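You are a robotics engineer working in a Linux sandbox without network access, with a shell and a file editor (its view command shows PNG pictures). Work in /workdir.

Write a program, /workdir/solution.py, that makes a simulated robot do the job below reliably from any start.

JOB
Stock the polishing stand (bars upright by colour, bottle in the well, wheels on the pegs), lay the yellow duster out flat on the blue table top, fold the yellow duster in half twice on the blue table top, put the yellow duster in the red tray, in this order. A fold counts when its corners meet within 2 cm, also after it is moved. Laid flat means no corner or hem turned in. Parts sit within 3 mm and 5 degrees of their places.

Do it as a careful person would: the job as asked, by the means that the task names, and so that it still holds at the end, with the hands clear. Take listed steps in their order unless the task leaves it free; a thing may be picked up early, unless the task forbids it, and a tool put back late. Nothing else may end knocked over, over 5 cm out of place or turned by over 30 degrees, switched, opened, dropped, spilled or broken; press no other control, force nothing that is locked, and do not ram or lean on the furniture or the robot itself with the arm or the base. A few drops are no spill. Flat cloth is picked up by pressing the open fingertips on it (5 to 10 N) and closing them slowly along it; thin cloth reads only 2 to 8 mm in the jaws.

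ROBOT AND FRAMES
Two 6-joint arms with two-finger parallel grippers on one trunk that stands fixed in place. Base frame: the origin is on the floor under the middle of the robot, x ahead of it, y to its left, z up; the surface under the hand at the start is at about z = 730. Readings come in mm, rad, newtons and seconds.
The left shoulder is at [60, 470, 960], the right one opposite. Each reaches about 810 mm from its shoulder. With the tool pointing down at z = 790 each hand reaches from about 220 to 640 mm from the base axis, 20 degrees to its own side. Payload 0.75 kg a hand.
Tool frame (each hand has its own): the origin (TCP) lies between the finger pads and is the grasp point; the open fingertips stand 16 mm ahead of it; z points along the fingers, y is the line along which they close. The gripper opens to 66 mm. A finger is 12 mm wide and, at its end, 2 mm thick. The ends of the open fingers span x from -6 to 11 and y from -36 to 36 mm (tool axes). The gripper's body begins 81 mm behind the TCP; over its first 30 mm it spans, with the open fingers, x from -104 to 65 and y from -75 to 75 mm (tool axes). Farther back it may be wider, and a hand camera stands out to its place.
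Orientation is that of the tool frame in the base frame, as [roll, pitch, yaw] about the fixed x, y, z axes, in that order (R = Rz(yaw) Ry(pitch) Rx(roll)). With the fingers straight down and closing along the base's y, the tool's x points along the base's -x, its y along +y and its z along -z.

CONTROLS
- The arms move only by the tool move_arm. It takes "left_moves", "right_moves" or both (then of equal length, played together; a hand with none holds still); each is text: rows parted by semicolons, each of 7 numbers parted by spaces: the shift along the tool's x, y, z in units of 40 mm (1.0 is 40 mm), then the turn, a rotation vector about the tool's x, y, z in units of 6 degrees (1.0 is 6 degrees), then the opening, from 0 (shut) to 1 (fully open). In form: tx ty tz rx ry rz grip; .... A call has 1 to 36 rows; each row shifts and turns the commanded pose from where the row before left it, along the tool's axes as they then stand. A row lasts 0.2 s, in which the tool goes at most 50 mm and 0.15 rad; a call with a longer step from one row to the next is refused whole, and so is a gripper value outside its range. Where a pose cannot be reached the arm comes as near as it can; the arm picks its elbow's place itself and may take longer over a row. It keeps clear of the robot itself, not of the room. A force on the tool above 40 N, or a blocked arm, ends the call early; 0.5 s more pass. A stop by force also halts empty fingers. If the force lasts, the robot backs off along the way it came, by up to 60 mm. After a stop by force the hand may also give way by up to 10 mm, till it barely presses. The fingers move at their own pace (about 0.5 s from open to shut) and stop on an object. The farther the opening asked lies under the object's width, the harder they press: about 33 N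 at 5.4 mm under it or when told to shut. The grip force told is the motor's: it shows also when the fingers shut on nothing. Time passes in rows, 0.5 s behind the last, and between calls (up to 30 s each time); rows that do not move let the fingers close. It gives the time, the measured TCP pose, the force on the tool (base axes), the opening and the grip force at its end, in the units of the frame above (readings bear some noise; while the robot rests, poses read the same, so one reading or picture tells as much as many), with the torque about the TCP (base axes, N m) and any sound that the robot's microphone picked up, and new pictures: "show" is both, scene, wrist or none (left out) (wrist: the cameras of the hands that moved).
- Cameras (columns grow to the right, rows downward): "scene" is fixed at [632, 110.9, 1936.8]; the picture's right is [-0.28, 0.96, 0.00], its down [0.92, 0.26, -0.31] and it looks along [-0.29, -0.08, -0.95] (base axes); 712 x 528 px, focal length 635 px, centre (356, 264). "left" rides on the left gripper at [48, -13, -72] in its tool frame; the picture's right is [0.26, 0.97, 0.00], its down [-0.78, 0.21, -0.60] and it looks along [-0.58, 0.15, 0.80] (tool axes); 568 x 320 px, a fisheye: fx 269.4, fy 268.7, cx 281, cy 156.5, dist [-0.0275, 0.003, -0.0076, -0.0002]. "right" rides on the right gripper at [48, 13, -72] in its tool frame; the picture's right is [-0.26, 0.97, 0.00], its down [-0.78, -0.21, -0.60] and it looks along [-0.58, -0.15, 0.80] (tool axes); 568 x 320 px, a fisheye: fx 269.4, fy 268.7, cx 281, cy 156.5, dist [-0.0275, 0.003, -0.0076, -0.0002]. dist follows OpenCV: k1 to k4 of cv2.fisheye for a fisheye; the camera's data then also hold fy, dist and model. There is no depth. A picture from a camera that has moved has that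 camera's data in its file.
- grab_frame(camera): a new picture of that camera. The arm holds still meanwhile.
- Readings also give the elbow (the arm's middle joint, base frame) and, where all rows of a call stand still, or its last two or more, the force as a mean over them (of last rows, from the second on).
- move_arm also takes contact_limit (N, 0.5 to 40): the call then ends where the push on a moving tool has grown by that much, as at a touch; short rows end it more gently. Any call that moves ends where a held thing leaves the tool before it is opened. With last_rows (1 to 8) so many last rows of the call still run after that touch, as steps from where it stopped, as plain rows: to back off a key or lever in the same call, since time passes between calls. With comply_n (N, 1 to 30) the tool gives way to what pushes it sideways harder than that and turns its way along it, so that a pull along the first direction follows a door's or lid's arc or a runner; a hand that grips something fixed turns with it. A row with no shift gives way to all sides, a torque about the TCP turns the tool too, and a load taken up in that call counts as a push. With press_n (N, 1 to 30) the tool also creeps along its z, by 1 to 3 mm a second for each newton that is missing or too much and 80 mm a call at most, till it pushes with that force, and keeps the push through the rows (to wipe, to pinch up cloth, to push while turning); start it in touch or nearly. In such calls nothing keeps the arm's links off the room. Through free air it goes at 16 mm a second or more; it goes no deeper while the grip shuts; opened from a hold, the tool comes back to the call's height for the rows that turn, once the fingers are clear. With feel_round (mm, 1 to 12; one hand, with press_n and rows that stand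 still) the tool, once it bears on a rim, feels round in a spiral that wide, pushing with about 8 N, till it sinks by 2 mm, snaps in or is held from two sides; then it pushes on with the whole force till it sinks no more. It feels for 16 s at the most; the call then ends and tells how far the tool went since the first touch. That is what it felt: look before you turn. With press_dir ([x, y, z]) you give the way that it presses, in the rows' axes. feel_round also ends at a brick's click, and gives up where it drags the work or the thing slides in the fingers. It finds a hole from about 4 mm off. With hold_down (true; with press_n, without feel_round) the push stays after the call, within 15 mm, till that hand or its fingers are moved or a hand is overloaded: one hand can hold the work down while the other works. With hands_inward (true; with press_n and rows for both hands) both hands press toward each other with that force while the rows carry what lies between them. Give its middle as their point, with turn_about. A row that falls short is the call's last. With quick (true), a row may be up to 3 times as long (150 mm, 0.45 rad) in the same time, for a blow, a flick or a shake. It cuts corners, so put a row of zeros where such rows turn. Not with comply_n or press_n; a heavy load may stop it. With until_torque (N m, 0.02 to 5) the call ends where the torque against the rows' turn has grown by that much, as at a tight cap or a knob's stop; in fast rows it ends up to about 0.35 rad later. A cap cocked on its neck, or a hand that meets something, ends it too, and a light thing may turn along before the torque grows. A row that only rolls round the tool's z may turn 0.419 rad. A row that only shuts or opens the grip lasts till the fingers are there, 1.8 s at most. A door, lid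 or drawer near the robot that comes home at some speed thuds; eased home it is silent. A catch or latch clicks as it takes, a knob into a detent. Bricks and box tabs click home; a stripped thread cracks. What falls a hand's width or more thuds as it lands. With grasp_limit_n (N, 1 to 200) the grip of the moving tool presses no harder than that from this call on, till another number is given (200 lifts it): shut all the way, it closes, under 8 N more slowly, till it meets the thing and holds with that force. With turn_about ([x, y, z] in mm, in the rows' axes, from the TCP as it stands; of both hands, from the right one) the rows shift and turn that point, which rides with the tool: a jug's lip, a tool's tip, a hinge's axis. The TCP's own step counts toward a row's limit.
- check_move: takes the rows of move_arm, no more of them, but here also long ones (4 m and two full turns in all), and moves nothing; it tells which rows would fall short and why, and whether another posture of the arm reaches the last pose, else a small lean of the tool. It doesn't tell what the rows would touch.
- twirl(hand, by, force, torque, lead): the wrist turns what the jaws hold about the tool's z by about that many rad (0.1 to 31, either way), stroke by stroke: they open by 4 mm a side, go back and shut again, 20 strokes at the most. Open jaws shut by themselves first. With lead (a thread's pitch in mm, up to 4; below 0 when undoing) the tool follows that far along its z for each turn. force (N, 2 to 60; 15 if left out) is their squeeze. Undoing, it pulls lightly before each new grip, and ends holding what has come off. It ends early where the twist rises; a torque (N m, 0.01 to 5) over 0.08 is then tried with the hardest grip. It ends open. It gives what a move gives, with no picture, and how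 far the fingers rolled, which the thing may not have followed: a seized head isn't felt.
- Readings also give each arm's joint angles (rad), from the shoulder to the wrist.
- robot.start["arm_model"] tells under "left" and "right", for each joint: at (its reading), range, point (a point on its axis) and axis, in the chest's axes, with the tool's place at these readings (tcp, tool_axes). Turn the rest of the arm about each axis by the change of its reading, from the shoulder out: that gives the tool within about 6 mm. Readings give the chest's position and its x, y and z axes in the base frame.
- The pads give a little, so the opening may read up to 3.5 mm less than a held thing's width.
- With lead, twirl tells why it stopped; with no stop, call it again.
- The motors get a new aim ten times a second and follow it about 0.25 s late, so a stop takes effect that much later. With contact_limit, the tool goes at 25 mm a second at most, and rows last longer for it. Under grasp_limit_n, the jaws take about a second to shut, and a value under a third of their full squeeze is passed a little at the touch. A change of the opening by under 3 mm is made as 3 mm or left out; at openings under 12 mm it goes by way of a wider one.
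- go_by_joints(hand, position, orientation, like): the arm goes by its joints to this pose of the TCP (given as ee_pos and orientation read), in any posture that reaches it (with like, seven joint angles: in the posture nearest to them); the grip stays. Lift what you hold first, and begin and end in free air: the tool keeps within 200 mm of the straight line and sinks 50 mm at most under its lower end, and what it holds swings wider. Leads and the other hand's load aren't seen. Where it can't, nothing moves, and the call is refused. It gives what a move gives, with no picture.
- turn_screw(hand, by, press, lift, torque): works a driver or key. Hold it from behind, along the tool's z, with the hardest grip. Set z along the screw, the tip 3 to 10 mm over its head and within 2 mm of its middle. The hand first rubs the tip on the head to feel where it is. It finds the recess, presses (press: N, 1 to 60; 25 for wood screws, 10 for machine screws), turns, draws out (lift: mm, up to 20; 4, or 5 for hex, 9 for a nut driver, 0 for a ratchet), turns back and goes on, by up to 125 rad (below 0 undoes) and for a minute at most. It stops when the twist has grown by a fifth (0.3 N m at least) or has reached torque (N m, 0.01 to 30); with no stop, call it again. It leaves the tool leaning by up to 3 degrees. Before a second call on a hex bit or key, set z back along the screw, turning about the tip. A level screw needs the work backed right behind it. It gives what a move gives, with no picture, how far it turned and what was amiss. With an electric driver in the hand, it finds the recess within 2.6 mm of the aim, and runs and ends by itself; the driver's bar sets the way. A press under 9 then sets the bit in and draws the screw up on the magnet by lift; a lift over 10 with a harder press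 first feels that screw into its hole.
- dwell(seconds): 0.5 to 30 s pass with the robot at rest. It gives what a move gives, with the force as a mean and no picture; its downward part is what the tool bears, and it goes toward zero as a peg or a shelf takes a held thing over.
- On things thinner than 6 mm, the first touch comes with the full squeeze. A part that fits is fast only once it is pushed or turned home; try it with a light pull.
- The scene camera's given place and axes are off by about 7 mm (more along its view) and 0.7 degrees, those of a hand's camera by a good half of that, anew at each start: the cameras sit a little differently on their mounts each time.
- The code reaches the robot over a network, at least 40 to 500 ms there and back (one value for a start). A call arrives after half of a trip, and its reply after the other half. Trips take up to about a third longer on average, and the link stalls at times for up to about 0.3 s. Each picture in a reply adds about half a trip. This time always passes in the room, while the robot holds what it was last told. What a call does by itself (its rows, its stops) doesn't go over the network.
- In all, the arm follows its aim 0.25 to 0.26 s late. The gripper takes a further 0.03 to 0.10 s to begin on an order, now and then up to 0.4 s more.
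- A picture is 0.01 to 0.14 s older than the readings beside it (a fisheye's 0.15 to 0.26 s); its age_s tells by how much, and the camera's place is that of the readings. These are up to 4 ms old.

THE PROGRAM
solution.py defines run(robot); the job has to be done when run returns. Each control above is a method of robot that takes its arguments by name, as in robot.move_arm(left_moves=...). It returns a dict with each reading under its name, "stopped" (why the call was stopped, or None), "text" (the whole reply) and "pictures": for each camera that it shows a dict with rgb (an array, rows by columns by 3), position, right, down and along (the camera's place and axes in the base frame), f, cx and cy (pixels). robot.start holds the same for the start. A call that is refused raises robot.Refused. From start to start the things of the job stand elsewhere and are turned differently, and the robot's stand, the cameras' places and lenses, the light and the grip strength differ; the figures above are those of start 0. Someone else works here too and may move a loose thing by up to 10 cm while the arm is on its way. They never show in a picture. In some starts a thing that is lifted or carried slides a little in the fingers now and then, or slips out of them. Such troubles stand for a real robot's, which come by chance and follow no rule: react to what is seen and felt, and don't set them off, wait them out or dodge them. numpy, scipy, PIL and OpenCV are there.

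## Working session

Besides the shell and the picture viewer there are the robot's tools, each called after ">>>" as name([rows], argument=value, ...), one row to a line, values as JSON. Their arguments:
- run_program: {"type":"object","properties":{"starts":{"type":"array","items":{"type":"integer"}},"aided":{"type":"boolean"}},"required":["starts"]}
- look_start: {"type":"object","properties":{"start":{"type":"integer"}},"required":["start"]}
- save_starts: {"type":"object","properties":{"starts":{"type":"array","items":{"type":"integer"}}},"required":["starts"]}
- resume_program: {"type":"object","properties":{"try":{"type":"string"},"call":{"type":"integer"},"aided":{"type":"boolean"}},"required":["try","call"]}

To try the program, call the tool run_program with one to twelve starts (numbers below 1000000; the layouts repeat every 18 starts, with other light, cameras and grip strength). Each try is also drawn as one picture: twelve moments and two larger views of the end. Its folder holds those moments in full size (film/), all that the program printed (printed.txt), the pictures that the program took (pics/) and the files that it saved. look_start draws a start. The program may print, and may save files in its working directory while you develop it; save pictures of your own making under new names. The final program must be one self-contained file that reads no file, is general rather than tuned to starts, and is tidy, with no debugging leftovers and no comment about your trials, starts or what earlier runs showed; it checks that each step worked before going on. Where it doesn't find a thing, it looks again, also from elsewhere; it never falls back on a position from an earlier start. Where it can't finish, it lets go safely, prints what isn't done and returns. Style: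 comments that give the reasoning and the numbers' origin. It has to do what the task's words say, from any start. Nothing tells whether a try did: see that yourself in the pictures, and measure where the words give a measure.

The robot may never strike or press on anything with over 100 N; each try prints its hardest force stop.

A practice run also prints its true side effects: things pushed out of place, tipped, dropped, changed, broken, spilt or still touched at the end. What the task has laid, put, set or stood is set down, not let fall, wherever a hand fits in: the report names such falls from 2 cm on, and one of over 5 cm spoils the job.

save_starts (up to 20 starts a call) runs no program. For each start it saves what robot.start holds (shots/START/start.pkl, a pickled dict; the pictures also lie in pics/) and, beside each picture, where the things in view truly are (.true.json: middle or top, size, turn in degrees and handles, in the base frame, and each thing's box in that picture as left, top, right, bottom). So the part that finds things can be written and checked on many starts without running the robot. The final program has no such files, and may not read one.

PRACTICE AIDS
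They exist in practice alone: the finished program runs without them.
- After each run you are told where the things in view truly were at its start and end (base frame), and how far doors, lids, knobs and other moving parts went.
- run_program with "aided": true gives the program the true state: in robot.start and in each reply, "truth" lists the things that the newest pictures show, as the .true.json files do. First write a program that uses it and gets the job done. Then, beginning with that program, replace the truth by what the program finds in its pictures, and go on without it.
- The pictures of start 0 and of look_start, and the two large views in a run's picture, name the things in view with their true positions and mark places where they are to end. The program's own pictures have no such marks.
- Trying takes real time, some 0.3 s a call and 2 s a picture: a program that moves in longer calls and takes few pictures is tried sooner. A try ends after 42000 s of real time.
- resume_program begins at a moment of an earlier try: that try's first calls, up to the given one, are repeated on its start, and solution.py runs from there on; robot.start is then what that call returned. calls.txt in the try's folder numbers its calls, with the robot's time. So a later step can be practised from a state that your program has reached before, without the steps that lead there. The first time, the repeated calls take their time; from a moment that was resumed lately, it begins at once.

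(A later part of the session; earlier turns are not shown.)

```bash
cd /workdir && cat src/55_cloth.py src/70_duster.py
```

```text
# ---------------------------------------------------------------- seeing the duster

SIDE = 292.0                            # of the square duster, measured in pictures of it lying flat
STEP = 2.0
BLUNT = 10.0                            # a corner that stays so far inside the square is turned in
SHORTEST_HEM = 85.0                     # on less there is no room for both hands


def cross(a, b):
    return a[..., 0] * b[..., 1] - a[..., 1] * b[..., 0]


def meeting(first, second):
    """Where two lines, a point and a direction each, cross."""
    (a, u), (b, v) = first, second
    return a + u * cross(b - a, v) / (cross(u, v) + 1e-9)


class Corner:
    """A point of the outline with the directions of the two borders that leave it."""

    def __init__(self, point, legs, bow, view):
        self.point, self.legs = point, legs
        self.inward = unit(legs[0] + legs[1])
        self.angle = np.arccos(np.clip(legs[0] @ legs[1], -1, 1))
        # How unlike the duster's own corner it is, whose hems run straight and at a right angle: 1 to 2 for those.
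        self.doubt = abs(self.angle - np.pi / 2) / (10 * DEG) + bow / 2
        # Folds make corners too, but mostly blunt ones, and their bulges are unevenly lit.
        grid = np.array([(a, b, 1) for a in range(5, 50, 3) for b in range(5, 50, 3) if a + b < 62], float)
        shade = np.log(view.colours(view.project(grid @ [[*legs[0], 0], [*legs[1], 0], at(point, 2)]), 0.5)[:, :2].mean(1) + 4)
        uneven = np.std(shade - grid @ np.linalg.lstsq(grid, shade, rcond=None)[0])
        self.chance = 1 / (1 + np.exp(max(0.0, self.angle - np.pi / 2) / (10 * DEG)) * (uneven / 0.06) ** 1.6)

    @property
    def clean(self):
        return self.doubt < 3.3

    def inside(self, depth):
        return self.point + depth * self.inward


class Hem:
    """A straight stretch of the outline from a corner on; a whole one ends at the next corner."""

    def __init__(self, start, end, side, whole, chance=1.0, doubt=0.0):
        self.start, self.end, self.whole, self.chance, self.doubt = start, end, whole, chance, doubt
        self.way, self.length = unit(end - start), norm(end - start)
        self.inward = side * left_of(self.way)


class Cloth:
    """The duster's outline on the table, counterclockwise, with a point every STEP mm."""

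    def __init__(self, view, blob, height):
        self.view = view
        contours = cv2.findContours(blob.astype(np.uint8), cv2.RETR_EXTERNAL, cv2.CHAIN_APPROX_NONE)[0]
        pixels = gaussian_filter1d(max(contours, key=len)[:, 0].astype(float), 1.0, axis=0, mode="wrap")
        pixels = self.on_edge(pixels)
        points = view.lift(pixels, height)[:, :2]
        if cross(points, np.roll(points, -1, 0)).sum() < 0:
            points = points[::-1]
        along = np.r_[0, np.cumsum(norm(points - np.roll(points, -1, 0)))]
        self.outline = np.array([np.interp(np.arange(0, along[-1], STEP), along[:-1], axis) for axis in points.T]).T
        self.area = cross(points, np.roll(points, -1, 0)).sum() / 2
        self.middle = view.lift(mask_pixels(blob).mean(0), height)[:2]
        pixels = view.project(np.c_[self.outline, np.full(len(self.outline), TABLE_Z + height)])
        columns, rows = np.rint(pixels).astype(int).T
        self.free = view.shows(pixels) & grown(view.clear, -3)[rows.clip(0, blob.shape[0] - 1),
                                                               columns.clip(0, blob.shape[1] - 1)]

    def on_edge(self, pixels):
        """Move border pixels to where the colour is half way from yellow to its surroundings."""
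        along = unit(np.roll(pixels, -2, 0) - np.roll(pixels, 2, 0))
        normals, offsets = np.c_[-along[:, 1], along[:, 0]], np.arange(-3, 3.1, 0.5)
        yellow = self.view.colours(pixels[:, None] + offsets[:, None] * normals[:, None]) @ (1.0, 0.3, -1.0)
        change = np.diff(yellow, axis=1) ** 2
        shift = change @ (offsets[1:] - 0.25) / (change.sum(1) + 1e-6)
        return pixels + gaussian_filter1d(shift, 1.0, mode="wrap")[:, None] * normals

    def corners(self):
        """The outline's convex bends, sharpest first."""
        points, span = self.outline, int(30 / STEP)
        back, ahead = unit(np.roll(points, span, 0) - points), unit(np.roll(points, -span, 0) - points)
        angles = np.arctan2(cross(ahead, back), np.sum(ahead * back, 1)) % (2 * np.pi)
        found = []
        for k in np.argsort(angles):
            around = np.arange(k - span, k + span + 1) % len(points)
            if angles[k] > 140 * DEG or angles[around].min() < angles[k] or not self.free[around[5:-5]].all():
                continue
            lines, bow = [], 0.0
            for side in (1, -1):
                leg = (k + side * np.arange(int(8 / STEP), int(60 / STEP))) % len(points)
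                leg = points[leg[self.free[leg]]] if self.free[leg].sum() > 8 else points[leg]
                axes = np.linalg.svd(leg - leg.mean(0))[2]
                lines.append((leg.mean(0), axes[0] * np.sign(axes[0] @ (leg.mean(0) - points[k]))))
                bow = max(bow, np.abs((leg - leg.mean(0)) @ axes[1]).max())
            meet = meeting(*lines)
            blunt = norm(meet - points[k])
            found.append(Corner(meet if blunt < 8 else points[k], (lines[0][1], lines[1][1]), max(bow, blunt / 3), self.view))
        return found

    def hems(self):
        """The straight stretches of the outline that begin at a corner."""
        corners, found = [corner for corner in self.corners() if corner.doubt < 4.5], []
        for corner, side in itertools.product(corners, (1, -1)):
            first = np.argmin(norm(self.outline - corner.point))
            indices = (first + side * np.arange(int((SIDE + 24) / STEP))) % len(self.outline)
            run = self.outline[indices] - corner.point
            for k in range(len(run) - 1, int(SHORTEST_HEM / STEP), -1):
                way, length = unit(run[k]), norm(run[k])
                if (np.abs(cross(run[:k], way)).max() < 4 + length / 30 and way @ corner.legs[side < 0] > np.cos(20 * DEG)
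                        and length > SHORTEST_HEM and self.free[indices[:k]].mean() > 0.8):
                    partners = [other for other in corners if norm(other.point - corner.point - run[k]) < 28
                                and norm(other.point - corner.point) > SIDE - 30]
                    if not partners or partners[0].chance < corner.chance:
                        found.append(Hem(corner.point, corner.point + run[k], side, False, corner.chance, corner.doubt))
                    if partners and side > 0:
                        # A fold across the duster has two square corners as well, so a whole hem is less sure.
                        other = partners[0]
                        chance = np.sort([corner.chance, other.chance]) @ (0.3, 0.7) - 0.15
                        found.append(Hem(corner.point, other.point, side, True, chance, max(corner.doubt, other.doubt)))
                    break
        return found

    def rectangle(self):
        """Corners of the rectangle along whose sides most of the outline runs, counterclockwise."""
        points = self.outline[self.free]
        (x, y), size, angle = cv2.minAreaRect(points.astype(np.float32))

        def misses(v):
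            local = np.abs((points - v[:2]) @ rot_z(v[2])[:2, :2])
            return (local - v[3:]).max(1)

        v = least_squares(misses, [x, y, angle * DEG, size[0] / 2, size[1] / 2], loss="cauchy",
                          f_scale=2.0, x_scale=[1, 1, 0.01, 1, 1]).x
        return v[:2] + (v[3:] * [(1, 1), (-1, 1), (-1, -1), (1, -1)]) @ rot_z(v[2])[:2, :2].T

    def frame(self):
        """That rectangle's middle, the direction of its sides that point away from the robot, and its depth and width."""
        corners = self.rectangle()
        sides = np.roll(corners, -1, 0) - corners
        k = np.argmax(unit(sides)[:, 0])
        return corners.mean(0), unit(sides[k]), norm(sides[[k, k - 1]])

    def end(self, way, width, guess, depth):
        """The middle of the duster's last `depth` mm along `way`, and the direction that this end faces.
        The duster is `width` wide there, with its middle about in line with the point `guess`."""
        points = self.outline[self.free]
        front = (points @ way).max(initial=-1e3)
        points = points[points @ way > front - depth]
        if len(points) * STEP < 0.6 * width:
            raise Lost

        def misses(v):
            local = (points - v[:2]) @ rot_z(angle_of(way) + v[2])[:2, :2]
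            return np.r_[softened(np.maximum(local[:, 0], np.abs(local[:, 1]) - width / 2), 2.0), cross(way, v[:2] - guess) / 20]

        starts = [guess + (front - 3 - guess @ way) * way + aside * left_of(way) for aside in (0, -20, 20)]
        v = min((least_squares(misses, [*start, 0.0], x_scale=[1, 1, 0.01]) for start in starts), key=lambda fit: fit.cost).x
        return v[:2], rot_z(angle_of(way) + v[2])[:2, 0]

    def beyond(self, point, way):
        """By how much the border lies past a point near it, along `way`; 0 if that border is hidden."""
        along, aside = ((self.outline[self.free] - point) @ np.c_[way, left_of(way)]).T
        near = (np.abs(along) < 30) & (np.abs(aside) < 62)
        return np.median(along[near]) if near.sum() > 8 else 0.0

    def chord(self, point, way, half_width=12.0):
        """The middle and the length of the cloth's extent along `way` through a point."""
        offsets = self.outline - point
        along = offsets[np.abs(cross(offsets, way)) < half_width] @ way
        if not along.min(initial=0) < 0 < along.max(initial=0):
            raise Lost
        back, front = np.median(along[along < 0]), np.median(along[along > 0])
        return point + (back + front) / 2 * way, front - back

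    def nearest(self, point):
        return self.outline[np.argmin(norm(self.outline - point))]

    def square(self):
        """Whether the whole square shows, its corners perhaps turned in."""
        return np.abs(sides_of(self.rectangle()) - SIDE).max() < 22

    def quad(self):
        """Where the hems would meet if they ran straight on at each corner of that rectangle."""
        corners, meets = self.rectangle(), []
        for k, corner in enumerate(corners):
            lines = []
            for other in corners[[k - 1, k - 3]]:
                way, offsets = unit(other - corner), self.outline - corner
                along, aside = offsets @ way, cross(way, offsets)
                near = (np.abs(aside) < 25) & (along > 30) & (along < 150)
                fit = least_squares(lambda v: v[0] + v[1] * along[near] / 100 - aside[near], [0, 0], loss="cauchy").x if near.any() else (0, 0)
                lines.append((corner + fit[0] * left_of(way), way + fit[1] / 100 * left_of(way)))
            meets.append(meeting(*lines))
        return np.array(meets)

    def shortfalls(self):
        """How far the outline stays from each of those points."""
        return np.array([norm(self.outline - corner).min() for corner in self.quad()])

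    def sides(self):
        """The hems of that square, less what is turned in at their ends."""
        corners, trims = self.quad(), [1.4 * short * (short > BLUNT) for short in self.shortfalls().clip(0, 35)]
        ways = unit(corners - np.roll(corners, 1, 0))
        return [Hem(corners[k - 1] + trims[k - 1] * ways[k], corners[k] - trims[k] * ways[k], 1, True,
                    1 - 0.6 * (trims[k - 1] > 0) - 0.6 * (trims[k] > 0)) for k in range(4)]

    def flat(self, blunt):
        return (self.area > 0.96 * SIDE ** 2 and np.abs(sides_of(self.rectangle()) - SIDE).max() < 14
                and self.shortfalls().max() < blunt)

    def folded(self, length):
        """Whether the outline is a neat rectangle, half the duster's side by `length`. A fold's bend takes up to 5 mm,
        and layers that miss each other by 2 cm add 1 cm or more."""
        size = np.sort(self.frame()[2])
        excess = size - (SIDE / 2, length)
        return -11 < excess.min() and excess.max() < 10 and self.area > 0.93 * size.prod() and self.shortfalls().max() < 18


def sides_of(corners):
    return norm(corners - np.roll(corners, -1, 0))


def cloth_in(view, height=2.0):
    """The duster as a picture shows it, taken to lie so high over the table; None if it doesn't show."""
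    # The arms are known only roughly by their poses. Better, all that is neither duster nor table hides something.
    known, view.clear = view.clear, np.ones_like(view.clear)
    yellow, (u, v) = view.painted("yellow"), (view.chroma - view.reference).transpose(2, 0, 1)
    view.clear = known | grown(grown(yellow | (v - u > -0.2) & (view.light > 22), 2), -2)
    found = blobs(grown(grown(yellow, 2), -2), 300)
    return Cloth(view, found[0], height) if found else None
# ---------------------------------------------------------------- spreading the duster
#
# The duster keeps a crease wherever it is bent back sharply. So a corner that may be turned in is never
# pinched, and the piece in the jaws, which can't turn over, always goes in front when the duster is laid.

X, Y = np.eye(2)
# A hem is pinched with one finger on the bare table, so that no strip is left over that could turn under.
HEM_DEPTH, HEM_END = SPAN / 2 - 3.5, 15.0
HANG = SIDE - 14                        # of the duster below two such pinches
TRAIL = SIDE * 2 ** 0.5 - 28            # and below one such pinch
LAYER = 2.5                             # the duster's thickness
LONG_GRIP = 185.0                       # hands farther apart than this lean little, and hold most of a hem
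OPEN_SHARE = 0.72                       # a duster that covers more of its area can't be lying double
TOE = 15 * DEG                          # bows the hanging duster so that its lower corners point away from the robot


class Spreader(Pincher):
    true_hem = X                        # the direction from the hem that the last lay left free, into the duster
    moves_left = 90                     # it takes about ten to spread it, but luck varies widely

    @property
    def lane(self):
        """From where to where along y the table is free between stand and tray."""
        return self.stand(box_points(*STAND_BOX))[:, 1].max(), self.tray(TRAY)[:, 1].min()

    @property
    def bed(self):
        """The middle of the duster's place: in that lane, as near as platform and table allow."""
        near = max(PLATFORM_X + 84, self.table.p[0] - TABLE_HALF[0] + 20)
        # The right arm runs out of reach when the table stands far to the left, so keep to the stand's side.
        return np.array([near + SIDE / 2, min(self.lane[0] + SIDE / 2 + 34, np.mean(self.lane))])

    @property
    def farthest(self):
        """How far ahead the fingertips may go, for the rails on the wall."""
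        return self.table.p[0] + TABLE_HALF[0] - 46

    def duster(self, height=2.0):
        """The duster's outline in a new picture from above."""
        for _ in range(3):
            view = self.look()
< truncated lines 274-316 >
...r hem.whole else Y if corner_right else -Y
        return apart, self.bed[1] - spare * (0.45 if corner_right else 0.0), np.hypot(HANG, 0.7 * spare)

    def fling(self, points, apart, toe=0.0):
        """Lift what both hands hold to the first of the points, take it through the others and let go."""
        here, start = (tips(self.left) + tips(self.right))[:2] / 2, points[0]
        via = at((2 * here + start[:2]) / 3, 0.5 * (start[2] - TABLE_Z))
        self.carry_both([via, start - 45 * UP, start], apart, toe=toe, fling=points[1:])
        self.let_go(*self.arms)

    def lay_back(self, hem, grip):
        """Take the duster by a hem that faces the robot, and lay it on its place from the far edge to the near one."""
        apart, y, length = self.take_hem(hem, grip)
        end, toe = np.array([self.bed[0] - SIDE / 2 + 30, y]), TOE * (apart > LONG_GRIP)
        run = min(265.0, self.farthest - 70 - end[0])
        while run > 200 and not self.within_reach(at(end + run * X, length + 40), apart, toe):
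            run -= 5
        note("run", run, apart)
        self.fling(flinging(end, X, run - 230, run, length), apart, toe)

    def lay_forward(self, hem, grip, away):
        """Take the duster by a hem and lay it so that the opposite hem lies before the robot.

        If the held hem faces the robot, this turns the duster over, and that hem is laid back on top of it.
        """
        apart, y, length = self.take_hem(hem, grip)
        end = np.array([self.bed[0] + SIDE / 2, y])
        start = max(0.0, end[0] - self.farthest + 30)
        while start < 80 and not self.within_reach(at(end - start * X, length + 40), apart):
            start += 5
        points = flinging(end, -X, start, 205, length)
        limit = end[0] - (0 if away else 95)
        while len(points) > 5 and not (points[-1][0] <= limit and self.within_reach(points[-1], apart)
                                       and self.within_reach(at(points[-1], 14), apart) | (not away)):
            points.pop()
        x, height = points[-1][0], points[-1][2] - TABLE_Z
        rest = [(x, 14)] if away else [(x, 0.7 * height), (x - 20, 0.4 * height), (x - 55, 26), (x - 80, 13)]
        note("run", start, apart, x, height)
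        if height > 14:
            points += list(paced([points[-1], *(at((x, y), height) for x, height in rest)], 24))[1:]
        self.true_hem = X
        self.fling(points, apart)

    def facing(self, cloth, hem):
        """The turn, and the place for the duster's middle, that bring a hem before both hands; or None."""
        angle = -angle_of(hem.inward)
        outline, ends = ((points - cloth.middle) @ rot_z(angle)[:2, :2].T for points in (cloth.outline, np.array([hem.start, hem.end])))
        near = self.bed[0] - SIDE / 2 + 8 if hem.length > LONG_GRIP else PLATFORM_X + 135     # close hands lean apart
        goal = np.array([min(near - ends[0, 0], self.farthest + 10 - outline[:, 0].max()), self.lane[0] + 28 - outline[:, 1].min()])
        reach = norm(goal + ends - self.right.shoulder[:2]).min()
        fits = goal[1] + outline[:, 1].max() < self.lane[1] + 10 and reach < 665 and abs(angle) < 75 * DEG    # more crumples it
        return (angle, goal) if fits and (abs(angle) > 10 * DEG or norm(goal - cloth.middle) > 12) else None

    def slide(self, cloth, angle, goal):
        """Press both open fingertips on the duster's middle, and turn and shift it on the table."""
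        arm, parts = self.left, eased(max(abs(angle) / 0.1, norm(goal - cloth.middle) / 8))
        heading = bearing(arm, (goal + cloth.middle) / 2) - angle / 2
        for lean in np.arange(0, 37, 9) * DEG:
            path = [tips_at(at(cloth.middle + part * (goal - cloth.middle), 0), heading + part * angle, lean) for part in [0, *parts]]
            if min(arm.room(pose) for pose in [hovering(path[0], 75), *path]) > 0.02:
                break
        note("SLIDE", angle / DEG, cloth.middle, goal)
        self.touch(arm, path[0], FULL_OPEN, 4)
        self.stroke(arm, [pose.raised(tips(arm)[2] - TABLE_Z) for pose in path[1:]], FULL_OPEN, 4)
        self.go(arm, hovering(arm.pose, FLIGHT), speed=15)
        self.true_hem = X

    def trail(self, cloth, deeper, repeats):
        """Hang the duster from one of its tips, which untangles it, and lay it out from there."""
        # It folds most easily along its threads, and those run with the hems.
        places = [(-corner.inward, [(corner.point + (HEM_END + deeper) * leg + (HEM_DEPTH + deeper) * unit(other - other @ leg * leg), leg)
                                    if corner.angle > 70 * DEG else (corner.inside(28 + deeper), leg)
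                                    for leg, other in itertools.permutations(corner.legs)])
                  for corner in sorted(cloth.corners(), key=lambda corner: -corner.chance)]
        skip = max(0, repeats - 1) % 3          # taken by the same tip again, it falls the same way
        places = places[skip:] + places[:skip]
        for arm, (out, spots) in itertools.product(self.arms, places + [(X, [(cloth.middle, X), (cloth.middle, Y)])]):
            options = [option for spot, way in spots for option in self.pinch_options(arm, spot, way, (-10, 0, 10), SPAN + deeper)]
            if options:
                break
        # The tip is to go in front, and the wrist has to be able to turn it there.
        turn = self.trail_course() - angle_of(out)
        pose = min(options, key=lambda option: option[0] + abs(wrap(heading_of(option[1]) + turn + 45 * DEG)), default=(0, None))[1]
        self.pinch(arm, pose, SPAN + deeper)
        if arm is self.left:
            self.lay_trail(-45 * DEG + np.clip(wrap(heading_of(pose) + turn + 45 * DEG), -0.8, 0.8))
        else:                           # only fetch it
            self.carry(arm, [tips(arm) + 380 * UP, at(self.bed - (60, 60), 380)])

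    def trail_course(self):
        return max(42 * DEG, np.arccos(min(1.0, (self.farthest - 75 - PLATFORM_X - 130) / TRAIL)))

    def lay_trail(self, heading):
        """Lay what the left hand holds from the near right to the far left. What hangs lowest is always one of
        the duster's own corners, and that comes to lie before both hands."""
        arm, way = self.left, rot_z(self.trail_course())[:2, 0]
        end = np.array([PLATFORM_X + 130, self.bed[1] - 145]) + TRAIL * way
        start, *points = flinging(end, -way, TRAIL - 240, TRAIL - 10, TRAIL + 15)
        self.carry(arm, [at(tips(arm), max(200, tips(arm)[2] - TABLE_Z)), start - 40 * UP, start], heading, fling=points)
        self.let_go(arm)
        self.true_hem = X

    def pinning(self, point, level, way, width, step):
        """The pose with one fingertip at a point and the other `width` away along `way`, lower by `step`.
        Without that step the hand has the axes `level`."""
        R = rot(np.arctan(step / max(width, 25)) * np.cross(UP, np.r_[way, 0])) @ level
        return Pose(point - R @ PINCH + R[:, 1] * np.sign(R[:2, 1] @ way) * width / 2, R)

    def unroll(self, spot, way, lead, thickness, turns=(0, -15, 15)):
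        """Set the shut jaws down `lead` mm before a spot and slide them there. Then one fingertip pins the duster,
        and the other, a layer higher, strokes on along `way`."""
        options = [(*option, arm) for arm in self.arms
                   for option in self.pinch_options(arm, spot + 33 * way, left_of(way), turns, FULL_OPEN)]
        for _, level, arm in sorted(options, key=lambda option: option[0]):
            along = unit(level.R[:2, 1]) * np.sign(level.R[:2, 1] @ way)
            pin = spot + 25 * (way - along)
            first, last = (self.pinning(at(point, thickness), level.R, along, 0, -LAYER) for point in (pin - lead * along, pin))
            if min(arm.room(first), arm.room(hovering(first, 75))) > 0.02:
                self.park(self.other(arm))
                self.fly(arm, hovering(first, 75), opening=0)
                self.go(arm, first.raised(4), last.raised(4), speed=10)
                self.press(arm, 4, 4 + thickness)
                pin, widths = tips(arm), np.linspace(13, FULL_OPEN, 11)
                self.stroke(arm, [self.pinning(pin, level.R, along, width, -LAYER) for width in widths], widths, 4)
                note("unroll", arm.name, pin - (0, 0, 730), tips(arm) - pin)
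                self.go(arm, hovering(arm.pose, FLIGHT), speed=15)
                return
        note("unroll out of reach")

    def iron(self, cloth, corners):
        """Open corners that are turned onto the duster."""
        middle = cloth.quad().mean(0)
        for corner in corners:
            out, short = unit(corner - middle), norm(cloth.nearest(corner) - corner)
            note("IRON", corner, short)
            # The corner's tip lies twice as far in as its fold.
            self.unroll(corner - (2 * short + 15) * out, out, 0, LAYER, range(-45, 46, 15))

    def put_down(self, arm):
        """Lay what one hand holds on the duster's place, clear of stand and tray, and let go."""
        end = self.bed - (SIDE / 2 - 30, 95)
        try:
            if holding(arm) and tips(arm)[2] > TABLE_Z + 60:
                if arm is self.left:
                    return self.lay_trail(None)
                self.carry(arm, [at(end + step * X, height) for step, height in ((190, 300), (120, 220), (20, 60), (0, 12))],
                           heading_of(arm.pose))
        except Lost:
            pass
        self.let_go(arm)

    def release(self):
        """Put down whatever the hands hold, and take them out of the picture. The left has more reach and goes last."""
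        if holding(self.left) and self.right.width < 16:
            self.let_go(self.right)
            self.park(self.right)
        for arm in sorted(self.arms, key=holding):
            if arm.width < 16:
                self.put_down(arm)
            self.park(arm)

    def likely_hems(self, cloth, last, sheet):
        """The hems worth pinching after the lay `last`, the most promising first."""
        opened = cloth.area > OPEN_SHARE * SIDE ** 2
        # Where that lay should have left a true hem, it may look less like one.
        trust = {"O": 0.6, "F": 0.6, "W": 0.2}.get(last, 0.0)
        # If the duster has come out short, the hem that was held is the one that lies turned in.
        suspect = opened and last in ("W", "L") and not (sheet and cloth.frame()[2][0] > SIDE - 8)

        def merit(hem):
            place = -1 if suspect and hem.inward[0] > 0.7 else hem.inward @ (self.true_hem * (not suspect, 1))
            return 2 * place + 4 * hem.chance + 3 * hem.whole + min(hem.length, SIDE - 10) / 12 - max(hem.doubt, 2.5)

        # On an open duster any long hem is a better bet than to begin anew.
        hems = [hem for hem in (cloth.sides() if sheet else cloth.hems()) if opened and hem.length > LONG_GRIP
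                or hem.chance + trust * (hem.inward @ self.true_hem > 0.5) > 0.58]
        return sorted(hems, key=merit, reverse=True)

    def next_move(self, cloth, done):
        """A letter for the move that the duster needs next, and that move. `done` has the letters so far:
        Trail, Walk along a part of a hem, Lay by a whole hem, Forward, Over, Iron, Rotate, and ! where one failed."""
        failures, share = done[-6:].count("!"), cloth.area / SIDE ** 2
        lays = "".join(letter for letter in done.split("T")[-1] if letter in "WLFO")
        opened, turned, deeper = share > OPEN_SHARE, lays.endswith(("O", "F")), 3.0 * (failures % 3)
        anew = "T", lambda: self.trail(cloth, 2 * deeper, done[len(done.rstrip("T!")):].count("T"))
        # A duster that lies double passes for a smaller one, and a lay by its corners only clamps the layers.
        doubled = lays.endswith("LL") and not opened
        if not (done or opened) or doubled or len(lays) + failures >= (14 if opened or turned else 7 if share > 0.6 else 4):
            return anew
        sheet = share > 0.85 and cloth.square()
        if (sheet or turned) and not done.endswith("I"):
            corners = [corner for corner, short in zip(cloth.quad(), cloth.shortfalls())
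                       if BLUNT <= short < 45 and (sheet or corner[0] < cloth.middle[0])]
            if corners:
                return "I", lambda: self.iron(cloth, corners)
        # A corner that ironing hasn't opened is turned under. If a fling doesn't free it, it has to come on top.
        since = done.replace("O", "T").split("T")[-1]
        over = sheet and since.count("LI") + since.count("WI") > 1
        hems = self.likely_hems(cloth, lays[-1:], sheet)
        for hem in hems:
            for away, exact in itertools.product((False, True), (True, False) if hem.whole else (False,)):
                if away and not (hem.whole or opened and hem.length > LONG_GRIP + 2 * HEM_END):
                    continue
                grip = self.hem_grip(cloth, hem, exact, deeper, away)
                if grip and (away or over):
                    return "F" if away else "O", lambda: self.lay_forward(hem, grip, away)
                if grip:
                    return "L" if hem.whole else "W", lambda: self.lay_back(hem, grip)
                if hem.whole and not exact and hem.inward[0] > 0.8 and not done.endswith("R") and self.facing(cloth, hem):
                    return "R", lambda: self.slide(cloth, *self.facing(cloth, hem))
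        for hem in hems if "R" not in done[-2:] else ():
            if self.facing(cloth, hem):
                return "R", lambda: self.slide(cloth, *self.facing(cloth, hem))
        return anew

    def spread(self):
        """Lay the duster out flat. Returns its outline.

        Trailed, it shows a corner with a stretch of its hems. Held there and at a point of one hem, it hangs
        with that corner's other hem free, and so that shows whole when it is laid. By that it is laid out.
        """
        done = ""
        while self.moves_left > 0:
            self.moves_left -= 1
            try:
                cloth = self.duster()
                cloth_truth(self, "SPREAD?")
                note("RECT", cloth.frame()[2], cloth.shortfalls(), cloth.area ** .5, [(round(float(k.doubt), 1), round(float(k.chance), 1)) for k in cloth.corners() if k.doubt < 4.5], [(round(h.length), h.whole) for h in cloth.hems()])
                self.done = done  # dbg
                checkpoint(self)
                # A corner that has been ironed open stands up a little, and so looks shorter.
                if cloth.flat(BLUNT + 4 * done.endswith("I")):
                    note("FLAT")
                    return cloth
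                letter, move = self.next_move(cloth, done)
                done += letter
                note("DOING", done)
                move()
            except Lost:
                done += "!"
                note("LOST", done, [l.split(", in ")[1] for l in traceback.format_exc().split("\n") if ", in " in l][1:])
            self.release()
        raise Failed("the duster could not be laid out flat")
```

```bash
cd /workdir && sed -n 38,90p src/70_duster.py; cat src/10_arm.py
```

```text
    def duster(self, height=2.0):
        """The duster's outline in a new picture from above."""
        for _ in range(3):
            view = self.look()
            cloth = cloth_in(view, height)
            if cloth:
                self.find_tray(view)
                return cloth
        raise Lost

    def within_reach(self, middle, apart, toe=0.0):
        """Whether both hands, side by side, can hold the duster so far apart about this point."""
        columns, body = self.obstacles(), hand_points(8)
        return all(any(arm.room(pose) > 0.08 and columns.clearance(pose(body)) > 10 and pose(HAND_BODY)[:, 2].min() > TABLE_Z + 15
                       for pose in reaching(arm, middle + side * apart / 2 * np.r_[Y, 0], -side * np.pi / 2,
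                                            least_lean(apart), self.rolls[arm.name] - side * toe))
                   for arm, side in zip(self.arms, (1, -1)))

    def hem_grip(self, cloth, hem, exact, deeper=0.0, away=False):
        """Both hands' poses as far apart on a hem as they can get, or None. With the hands side by side the
        hem faces the robot, or else `away` from it. An `exact` grip has both corners with the ridges along the hem."""
        stations = [HEM_END, hem.length - HEM_END]
        if not exact:
            stations += [station for trim in (20, 45, 70) for station in (HEM_END + trim, hem.length - HEM_END - trim)
                         if hem.length - trim > LONG_GRIP + 2 * HEM_END]
        options, grips = {}, []
        for arm, station in itertools.product(self.arms, stations):
            at_corner = station < 30 or hem.whole and station > hem.length - 30
            spot = cloth.nearest(hem.start + station * hem.way) + (HEM_DEPTH + deeper) * hem.inward
            turns = (-10, 0, 10) if exact else (-10, 0, 10, 80, 90, 100) if at_corner else (-20, -10, 0, 10, 20, 70, 90, 110)
            options[arm, station] = self.pinch_options(arm, spot, hem.way, turns, SPAN)
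        for left, right in itertools.permutations(stations, 2):
            if (abs(left - right) > min(LONG_GRIP, hem.length - 2 * HEM_END - 1)
                    and (cross(hem.inward, hem.way) * (left - right) < 0) == away):
                pair = self.best_pair(options[self.left, left], options[self.right, right])
                if pair:
                    grips.append((pair[0] - abs(left - right) / 20, *pair[1:]))
        return min(grips, key=lambda grip: grip[0])[1:] if grips else None

    def take_hem(self, hem, grip):
        """Pinch a hem. Returns how far apart to hold the hands, the y for their middle that keeps the duster
        in its lane, and how long it hangs."""
        note("HEM", hem.start, hem.end, hem.chance, hem.doubt)
        apart = self.pinch_both(*grip) - 5
        spare = max(0.0, SIDE - 2 * HEM_END - apart)        # of the held hem, beyond the second hand
        corner_right = norm(tips(self.right)[:2] - hem.start) < hem.length / 2
        self.true_hem = X if spare > 0.8 * SIDE or hem.whole else Y if corner_right else -Y
        return apart, self.bed[1] - spare * (0.45 if corner_right else 0.0), np.hypot(HANG, 0.7 * spare)

    def fling(self, points, apart, toe=0.0):
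        """Lift what both hands hold to the first of the points, take it through the others and let go."""
        here, start = (tips(self.left) + tips(self.right))[:2] / 2, points[0]
        via = at((2 * here + start[:2]) / 3, 0.5 * (start[2] - TABLE_Z))
# ---------------------------------------------------------------- arms

ROW_MM, ROW_RAD = 48.0, 0.145           # just under what a row may do


class Arm:
    """One arm. Its joint angles are taken in the right arm's sense and always with the elbow up."""

    def __init__(self, name, start):
        self.name = name
        model = start["arm_model"][name]
        points, chest = np.array(model["point"]), np.array([0.0, 0.0, start["chest position"][2]])
        upper = points[3] - points[1]
        self.shoulder = points[1] + chest
        self.upper, self.fore = norm(upper), norm(points[5] - points[3])
        self.hand = norm(np.array(model["tcp"]) - points[5])
        self.crook = np.arctan2(norm(upper[:2]), upper[2]) - model["at"][1]
        ranges = np.delete(np.array(model["range"]), 2, axis=0)
        # Stay off the joints' ends, off the stretched elbow and off the straight wrist.
        self.low = np.maximum(ranges[:, 0] + 0.08, [-9, -9, self.crook + 0.27, -2.0, 0.2, -9])
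        self.high = np.minimum(ranges[:, 1] - 0.06, [9, 9, 2.75, 2.0, 9, 9])
        self.offset = np.zeros(6)       # true joint angles less their readings, found by calibration
        self.side = np.zeros(6)         # the way each joint last moved, -1 to 1
        self.slack = np.zeros(3)        # how far the aim lies inside what the hand presses on
        self.aim_R = DOWN.copy()        # rows are given in the commanded axes; they start straight down
        self.opening = FULL_OPEN
        self.read(start)

    def read(self, reply):
        turn = Rotation.from_euler("xyz", reply[self.name + "_orientation"]).as_matrix()
        self.read_pose = Pose(reply[self.name + "_ee_pos"], turn)
        self.read_q = self.solve(self.read_pose)
        self.width = reply[self.name + "_width"]
        self.force = np.array(reply[self.name + "_contact_force"])

    @property
    def q(self):
        return self.read_q + self.offset

    @property
    def pose(self):
        return self.forward(self.q)

    def joints_at(self, q):
        """Elbow and wrist."""
        heading = rot_z(q[0])
        elbow = self.shoulder + heading @ rot_y(q[1] + self.crook)[:, 2] * self.upper
        return elbow, elbow + heading @ rot_y(q[1] + q[2])[:, 2] * self.fore

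    def forward(self, q):
        R = rot_z(q[0]) @ rot_y(q[1] + q[2]) @ rot_z(q[3]) @ rot_y(q[4]) @ rot_z(q[5])
        return Pose(self.joints_at(q)[1] + self.hand * R[:, 2], R)

    def solve(self, pose):
        """Joint angles for a tool pose; beyond its reach the arm comes out stretched."""
        w = pose.p - self.hand * pose.R[:, 2] - self.shoulder
        cos_bend = (w @ w - self.upper ** 2 - self.fore ** 2) / (2 * self.upper * self.fore)
        bend = np.arccos(np.clip(cos_bend, -1, 1))
        slope = np.arctan2(np.hypot(w[0], w[1]), w[2])
        slope -= np.arctan2(self.fore * np.sin(bend), self.upper + self.fore * np.cos(bend))
        heading = np.arctan2(w[1], w[0])
        M = (rot_z(heading) @ rot_y(slope + bend)).T @ pose.R
        return np.array([heading, slope - self.crook, bend + self.crook, np.arctan2(M[1, 2], M[0, 2]),
                         np.arccos(np.clip(M[2, 2], -1, 1)), np.arctan2(M[2, 1], -M[2, 0])])

    def room(self, pose):
        """How far the joint nearest to its limit stays off it; below zero the pose is out of reach."""
        q = self.solve(pose)
        return min((q - self.low).min(), (self.high - q).min())

    def play(self, q):
        """How far friction leaves each joint behind its aim: half the gap between the step responses
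        in the two directions. It grows with the load, so at the shoulder with the wrist's reach."""
        reach = norm((self.joints_at(q)[1] - self.shoulder)[:2])
        return np.array([2.2, 2.5 + 0.028 * reach, 4.0, 2.0, 2.0, 1.0]) * 1e-3

    def aims(self, path):
        """Poses to command so that the true hand runs through `path`, friction allowed for."""
        last, side = self.q, self.side.copy()
        poses, sides = [self.forward(self.read_q + self.play(last) * side).moved(self.slack)], [side]
        for pose in path:
            q = np.clip(self.solve(pose), self.low - 0.05, self.high + 0.05)
            side = np.clip(side + (q - last) / 1e-3, -1, 1)     # a step of 2 mrad counts as a reversal
            poses.append(self.forward(q - self.offset + self.play(q) * side))
            sides.append(side)
            last = q
        return poses, sides

    def swing(self, goal, here=None, speed=34.0):
        """A path through free air: the TCP on a straight line, the wrist unwinding as its joints must."""
        here = here or self.pose
        q0, q1 = self.solve(here), self.solve(goal)

        def along(part):
            by_joints = self.forward(q0 + part * (q1 - q0))
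            return Pose(here.p + part * (goal.p - here.p), by_joints.R)

        steps = [along(part) for part in np.linspace(0, 1, 9)]
        if min(self.room(pose) for pose in steps[1:-1]) < min(0.0, self.room(here)):
            def along(part):
                return self.forward(q0 + part * (q1 - q0))
            steps = [along(part) for part in np.linspace(0, 1, 9)]
        return [along(part) for part in eased(rows_needed(steps, speed))]


def rows_needed(poses, speed):
    pairs = list(zip(poses, poses[1:]))
    return max(sum(norm(b.p - a.p) for a, b in pairs) / speed,
               sum(norm(rotvec(b.R @ a.R.T)) for a, b in pairs) / 0.11)


def eased(rows):
    """Fractions of a way that takes `rows` rows at full speed, with a soft start and stop."""
    count = int(np.ceil(rows + (1.5 if rows > 1 else 0.5)))
    index = np.arange(count) + 0.5
    pace = np.minimum(1.0, np.minimum(index, count - index) / 1.5)
    return np.cumsum(pace) / pace.sum()


def line(start, goal, speed=30.0):
    """A straight path, `speed` mm a row at the most."""
    return [start.toward(goal, part) for part in eased(rows_needed([start, goal], speed))]


def through(poses, speed=30.0):
    return [pose for a, b in zip(poses, poses[1:]) for pose in line(a, b, speed)]


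class Mover:
    """Plays paths of true tool poses on the robot."""

    def __init__(self, robot):
        self.robot = robot
        self.left, self.right = Arm("left", robot.start), Arm("right", robot.start)
        self.arms = (self.left, self.right)

    def other(self, arm):
        return self.left if arm is self.right else self.right

    def play(self, paths, openings=None, pressing=False, **options):
        """Run {arm: poses}. `openings` gives an arm one width, or one for each pose.

        With `pressing` the path ends against something. Returns why the robot stopped, or None.
        """
        count = max(len(path) for path in paths.values())
        tracks = {}
        for arm, path in paths.items():
            widths = list(np.atleast_1d((openings or {}).get(arm, arm.opening)))
            widths += widths[-1:] * (count - len(widths))
            tracks[arm] = (*arm.aims(list(path) + [path[-1]] * (count - len(path))), widths)
        rows = {arm: [] for arm in paths}
        for i in range(count):
            pieces = max(max(norm(aims[i + 1].p - aims[i].p) / ROW_MM,
                             norm(rotvec(aims[i + 1].R @ aims[i].R.T)) / ROW_RAD)
                         for aims, _, _ in tracks.values())
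            pieces = int(pieces / (3 if options.get("quick") else 1)) + 1
            for arm, (aims, sides, widths) in tracks.items():
                step = ((aims[i + 1].p - aims[i].p) / pieces, rotvec(aims[i + 1].R @ aims[i].R.T) / pieces)
                rows[arm] += [(*step, widths[i], sides[i + 1])] * pieces
        stopped = None
        for first in range(0, len(next(iter(rows.values()))), 36):
            stopped = self.send({arm: rows[arm][first:first + 36] for arm in paths}, options)
            if stopped:
                break
        for arm, path in paths.items():
            short = path[-1].p[2] - arm.pose.p[2]
            arm.slack = min(0.0, short) * UP if pressing and not stopped else np.zeros(3)
        return stopped

    def send(self, rows, options):
        texts, turns = {}, {}
        for arm, steps in rows.items():
            R, lines, turns[arm] = arm.aim_R, [], []
            for shift, turn, width, _ in steps:
                numbers = [*(R.T @ shift / 40), *(R.T @ turn / (6 * DEG)), np.clip(width / FULL_OPEN, 0, 1)]
                lines.append(" ".join("%.5f" % number for number in numbers))
                R = rot(turn) @ R
                turns[arm].append(R)
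            texts[arm.name + "_moves"] = ";".join(lines)
        reply = self.robot.move_arm(**texts, **options)
        for arm in self.arms:
            arm.read(reply)
        for arm, steps in rows.items():
            done = -1
            if reply["stopped"]:
                words = reply["stopped"].replace(":", " ").replace(",", " ").split()
                numbers = [int(b) for a, b in zip(words, words[1:]) if a == "row" and b.isdigit()]
                done = min(numbers[0], len(steps)) - 1 if numbers else -1
            arm.aim_R, arm.opening, arm.side = turns[arm][done], steps[done][2], steps[done][3]
            if norm(rotvec(arm.aim_R @ arm.read_pose.R.T)) > 5 * DEG:
                arm.aim_R = arm.read_pose.R     # the robot has taken its aim back to where it stands
        return reply["stopped"]

    def go(self, arm, *goals, speed=30.0, opening=None, **options):
        """Straight lines through the goals."""
        openings = None if opening is None else {arm: opening}
        return self.play({arm: through([arm.pose, *goals], speed)}, openings, **options)

    def hold_still(self, openings, rows=1, **options):
        """Rows without motion, in which the fingers go to {arm: width, or one width for each row}."""
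        steps = {arm: [(np.zeros(3), np.zeros(3), width, arm.side) for width in np.resize(widths, rows)]
                 for arm, widths in openings.items()}
        return self.send(steps, options)

    def press(self, arm, force, way):
        """Creep straight down, by about `way` mm, till the hand pushes with `force`."""
        rows = min(36, int(max(0.0, way) / 3.2) + 4)        # through the air it creeps 16 mm a second
        self.play({arm: [arm.pose.raised(-1.5)] * rows}, pressing=True,
                  press_n=force, press_dir=list(arm.aim_R.T @ -UP))

    def settle(self, goals, within=1.2, tries=3):
        """Correct what friction has left between the hands and their goals."""
        for _ in range(tries):
            off = {arm: [goal] for arm, goal in goals.items()
                   if norm((arm.pose.p - goal.p) * [1, 1, 0.5]) > within}
            if not off:
                return
            self.play(off)
```

```bash
cd /workdir && cat src/45_room.py; cat dev/hm.py; cat dev/t51.py dev/dry.py; cat dev/o.sh dev/hs.sh
```

```text
# ---------------------------------------------------------------- keeping the hand clear

TIP_X = 3.4                             # the middle of the fingertips along the tool's x
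FLIGHT = 105.0                          # over the table; the tallest thing, the bottle in its well, is 86


def spaced(*ranges):
    return np.array(list(itertools.product(*(np.linspace(a, b, int((b - a) / 14) + 2) if b > a else [a]
                                             for a, b in ranges))))


# The gripper's body as described, and a box round the camera.
HAND_BODY = np.vstack([spaced((-104, 65), (-75, 75), (-81, -81)), spaced((30, 72), (-34, 34), (-61, -61)),
                       spaced((72, 72), (-34, 34), (-110, -75)), spaced((65, 65), (-75, 75), (-125, -95)),
                       spaced((-104, -104), (-40, 40), (-125, -95)), spaced((45, 45), (-40, 40), (-200, -140))])


def hand_points(width):
    """Points on the hand in the tool frame. The fingers widen and thicken from their tips on."""
    fingers = [(x, side * (width / 2 + out), TIP - up) for up in range(0, 76, 6) for side in (-1, 1)
               for x in (-1.4 - 0.19 * up, 8.2 + 0.15 * up) for out in (0.0, 2 + 0.6 * up)]
    return np.vstack([fingers, HAND_BODY])


class Columns:
    """Obstacles as upright columns: (pose, half sizes, rounding, top over the table) each."""

    def __init__(self, columns):
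        self.middles = np.array([pose.p[:2] for pose, *_ in columns])
        self.turns = np.exp(-1j * np.array([pose.yaw for pose, *_ in columns]))
        self.halves, self.radii, self.tops = (np.array([column[k] for column in columns], float) for k in (1, 2, 3))

    def clearance(self, points):
        local = ((points[:, None, :2] - self.middles) @ (1, 1j)) * self.turns
        dx, dy = np.abs(local.real) - self.halves[:, 0], np.abs(local.imag) - self.halves[:, 1]
        aside = np.hypot(dx.clip(0), dy.clip(0)) + np.maximum(dx, dy).clip(None, 0) - self.radii
        over = points[:, 2:] - TABLE_Z - self.tops
        return (np.hypot(aside.clip(0), over.clip(0)) + np.maximum(aside, over).clip(None, 0)).min()


class Pilot(Finder):
    """Moves the hands between the things."""

    def obstacles(self, but=None):
        stand = self.stand
        columns = [(on_table(PLATFORM_X - 500, 0), (500, 590), 0, PLATFORM_Z - TABLE_Z),
                   (self.table * Pose((TABLE_HALF[0] + 470, 0, 0)), (500, 2000), 0, 2000),    # the wall's rails
                   (stand * Pose((np.mean(RACK[:2]), np.mean(RACK[2:]), 0)),
                    (np.ptp(RACK[:2]) / 2, np.ptp(RACK[2:]) / 2), 0, RACK_TOP),
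                   (stand * Pose((*WELL, 0)), (0, 0), WELL_RADIUS, RACK_TOP)]
        columns += [(stand * Pose((*peg, 0)), (0, 0), 5, PEG_TOP) for peg in PEGS]
        columns += [(self.tray * Pose(R=rot_z(k * np.pi / 2)) * Pose((TRAY_HALF - 3, 0, 0)), (3, TRAY_HALF), 0, TRAY_RIM)
                    for k in range(4)]
        for part in self.loose + self.seated:
            if part is but:
                continue
            top = part.points[:, 2].max() - TABLE_Z
            if part.upright and part.kind != "bar":
                columns.append((part.pose, (0, 0), SHAPES[part.kind][:, 0].max(), top))
            else:
                (x, y), size, angle = cv2.minAreaRect(part.points[:, :2].astype(np.float32))
                columns.append((on_table(x, y, angle * DEG), np.divide(size, 2), 0, top))
        return Columns(columns)

    def fly(self, arm, goal, load=np.zeros((0, 3)), opening=None, but=None):
        """Swing to a goal, by the lowest arc that keeps the hand and its load (tool frame) clear."""
        columns, here = self.obstacles(but), arm.pose
        points = np.vstack([hand_points(max(arm.width, opening or 0)), load])
        enough = min(15.0, columns.clearance(here(points)) - 3, columns.clearance(goal(points)) - 3)
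        ways = []
        for height in (0, FLIGHT + 10, FLIGHT + 50, FLIGHT + 100):
            a, b = (pose.raised(max(0.0, TABLE_Z + height - pose(points)[:, 2].min())) for pose in (here, goal))
            path = (line(here, a) if a.p[2] > here.p[2] else []) + arm.swing(b, a)
            path += line(b, goal) if b.p[2] > goal.p[2] else []
            ways.append((min(columns.clearance(pose(points)) for pose in path), path))
            if ways[-1][0] > enough:
                break
        return self.play({arm: max(ways, key=lambda way: way[0])[1]}, None if opening is None else {arm: opening})
"""python3 dev/hm.py run:n,n,n ... height maps"""
from off import *
def grain(v):
    g=np.log(v.rgb@np.array([.2,.5,.3],np.float32)+8); return cv2.GaussianBlur(g,(0,0),0.7)-cv2.GaussianBlur(g,(0,0),2.2)
def relief(views,centre,half=95,res=0.7,hs=np.arange(-4,44,1.0),win=4):
    g=np.arange(-half,half,res); XY=np.dstack(np.meshgrid(centre[0]+g,centre[1]+g,indexing='ij')); G=[np.dstack([grain(v).clip(-.04,.04),grown(v.painted('yellow'),-3)]).astype(np.float32) for v in views]; bl=lambda x: cv2.GaussianBlur(x,(0,0),win/res); S=[]
    for h in hs:
        P=np.dstack([XY,np.full(XY.shape[:2],730+h)]); W=[cv2.remap(a,v.project(P).astype(np.float32),None,cv2.INTER_LINEAR) for a,v in zip(G,views)]; num=den=0
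        for a,b in itertools.combinations(W,2): m=a[...,1]*b[...,1]; num=num+a[...,0]*b[...,0]*m; den=den+(a[...,0]**2+b[...,0]**2)/2*m
        S.append(bl(num)/(bl(den)+2e-6))
    S=np.array(S); return XY,hs[S.argmax(0)],S.max(0)
if __name__=='__main__':
  ims=[]
  for arg in sys.argv[1:]:
    run,ns=arg.split(':'); V=[load('/workdir/runs/%s/v%03d.pkl'%(run,int(n))) for n in ns.split(',')]; t=[t for t in V[0].truth if t['name']=='yellow duster'][0]
    XY,H,S=relief(V,np.mean(t['own_corners'],0)[:2]+(-65,72)); print(arg,np.percentile(S[60:-60,60:-60],[10,50,90]).round(2).tolist())
    im=(cv2.applyColorMap(np.clip((H+2)*8,0,255).astype(np.uint8),cv2.COLORMAP_TURBO)[...,::-1]*(S>0.3)[...,None]).astype(np.uint8).copy()
    dots(im,((np.array(t['own_corners'])[:,:2]-XY[0,0])/0.7)[:,::-1],r=2); ims.append(np.hstack([img(V[len(V)//2])[::-1,::-1],cv2.resize(im,(320,320))]))
  show(ims,1,0.8)
from dry import *
import dry
def cloth_truth(*a): pass
lib.cloth_truth=cloth_truth
src=open('/workdir/dev/debug.py').read(); exec(src[src.index('def spy_corner'):])
for run in range(36,48):
    cks=sorted(glob.glob('/workdir/runs/101_start%d/ck*.pkl'%run))
    w=restore(cks[1]); print('==',run,run%18,w.table.p[:2],np.round(w.lane),w.bed)
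    w.look=lambda *a: types.SimpleNamespace(number=0)
    c=cloth_in(load('/workdir/runs/101_start41/v223.pkl')); c.outline+=w.bed-c.middle; c.middle=w.bed
    try:
        w.fold_across(c); end=(tips(w.left)+tips(w.right))[:2]/2; print('  end',end); w.park()
        ahead=rot_z(SKEW)[:2,0]; mid=end+(73-20)*ahead
        c=cloth_in(load('/workdir/runs/101_start41/v239.pkl')); m,a,sz=c.frame(); c.outline=(c.outline-m)@rot_z(SKEW-angle_of(a))[:2,:2].T+mid
        for side in (1,-1): spy_corner(w,mid+73*ahead+side*146*left_of(ahead),angle_of(-ahead-side*left_of(ahead)),' LR'[side])
        w.park(); w.duster=lambda h=0:c
        w.log=[]; w.fold_along(c)
        cols=w.obstacles(); P=[p for l in w.log[4:] for p in l.get(w.left,[])]
        print('  room',min(w.left.room(p) for p in P),'gap',min(cols.clearance(p(hand_points(8))) for p in P),'low',min(p(HAND_BODY)[:,2].min() for p in P)-730)
        w.park(); mid=mid+73*left_of(ahead)
        c.outline=(c.outline-c.frame()[0])@np.c_[ahead,left_of(ahead)]*(1,.5)@np.array([ahead,left_of(ahead)])+mid
        spy_corner(w,mid+73*ahead+73*left_of(ahead),angle_of(-ahead-left_of(ahead)),'L'); w.park()
        w.log=[]; w.into_tray(c)
        P=[p for l in w.log[3:] for p in l.get(w.left,[])]
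        print('  room',min(w.left.room(p) for p in P),'gap',min(cols.clearance(p(hand_points(8))) for p in P))
        spy_corner(w,w.tray.p[:2]+73,-135*DEG,'L')
    except Lost: print('LOST',traceback.format_exc()[-400:])
"""dry run helpers: restore a checkpoint with a fake robot that follows paths exactly"""
from off import *
import types
def restore(path):
    w=Folder.__new__(Folder); w.left=Arm.__new__(Arm); w.right=Arm.__new__(Arm); w.arms=(w.left,w.right); w.sightings=[]
    class U(pickle.Unpickler):
        def persistent_load(s,i): return Pose(i[1],i[2]) if i[0]=='Pose' else getattr(w,i[1]) if i[0]=='Arm' else Part(i[1],Pose(i[2],i[3])) if i[0]=='Part' else None
    d=U(open(path,'rb')).load(); w.__dict__.update(d['w'])
    for k,v in d['arms'].items(): getattr(w,k).__dict__.update(v)
    w.truth=d['truth']; w.log=[]
    def play(paths,openings=None,pressing=False,**o):
        for arm,path in paths.items():
            qs=np.array([arm.q]+[arm.solve(p) for p in path]); jump=np.abs(np.diff(qs,axis=0)).max()
            if jump>0.5: print('   JUMP',arm.name,jump.round(2))
            arm.read_q=arm.solve(path[-1])-arm.offset
            if openings and arm in openings: arm.width=arm.opening=max(2.5,np.atleast_1d(openings[arm])[-1])
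        w.log.append(paths)
    def still(openings,rows=1,**o):
        for arm,v in openings.items(): arm.width=arm.opening=max(2.5,np.atleast_1d(v)[-1])
    w.play=play; w.hold_still=still; w.press=lambda arm,f,way: play({arm:[arm.pose.raised(-9)]})
    return w
def note(*a):
    if a[0] not in ('pressed','pinched') or (a[0]=='pressed' and VERB): print('  ',*[('%.2f'%x if isinstance(x,float) else x) for x in a])
VERB=False
lib.note=note
import traceback; lib.traceback=traceback
#!/bin/sh
cd /workdir; date +%H:%M; for d in $(ls -d runs/* | tail -${1:-1}); do echo $d; grep -v -E 'CHECKPOINT|pressed|resumed|= start' $d/out.txt | sed -E 's/ [0-9]+s [0-9]+w\]//; s/, /,/g; s/ open [0-9.]+//; s/CLOTH //' | cut -c1-190; done
#!/bin/sh
cd /workdir/dev; d=$(ls -d ../runs/* | tail -1); python3 hm.py $(grep SURVEY $d/out.txt | sed -E "s/.*\[([0-9, ]+)\]$/$(basename $d):\1/; s/ //g")
```

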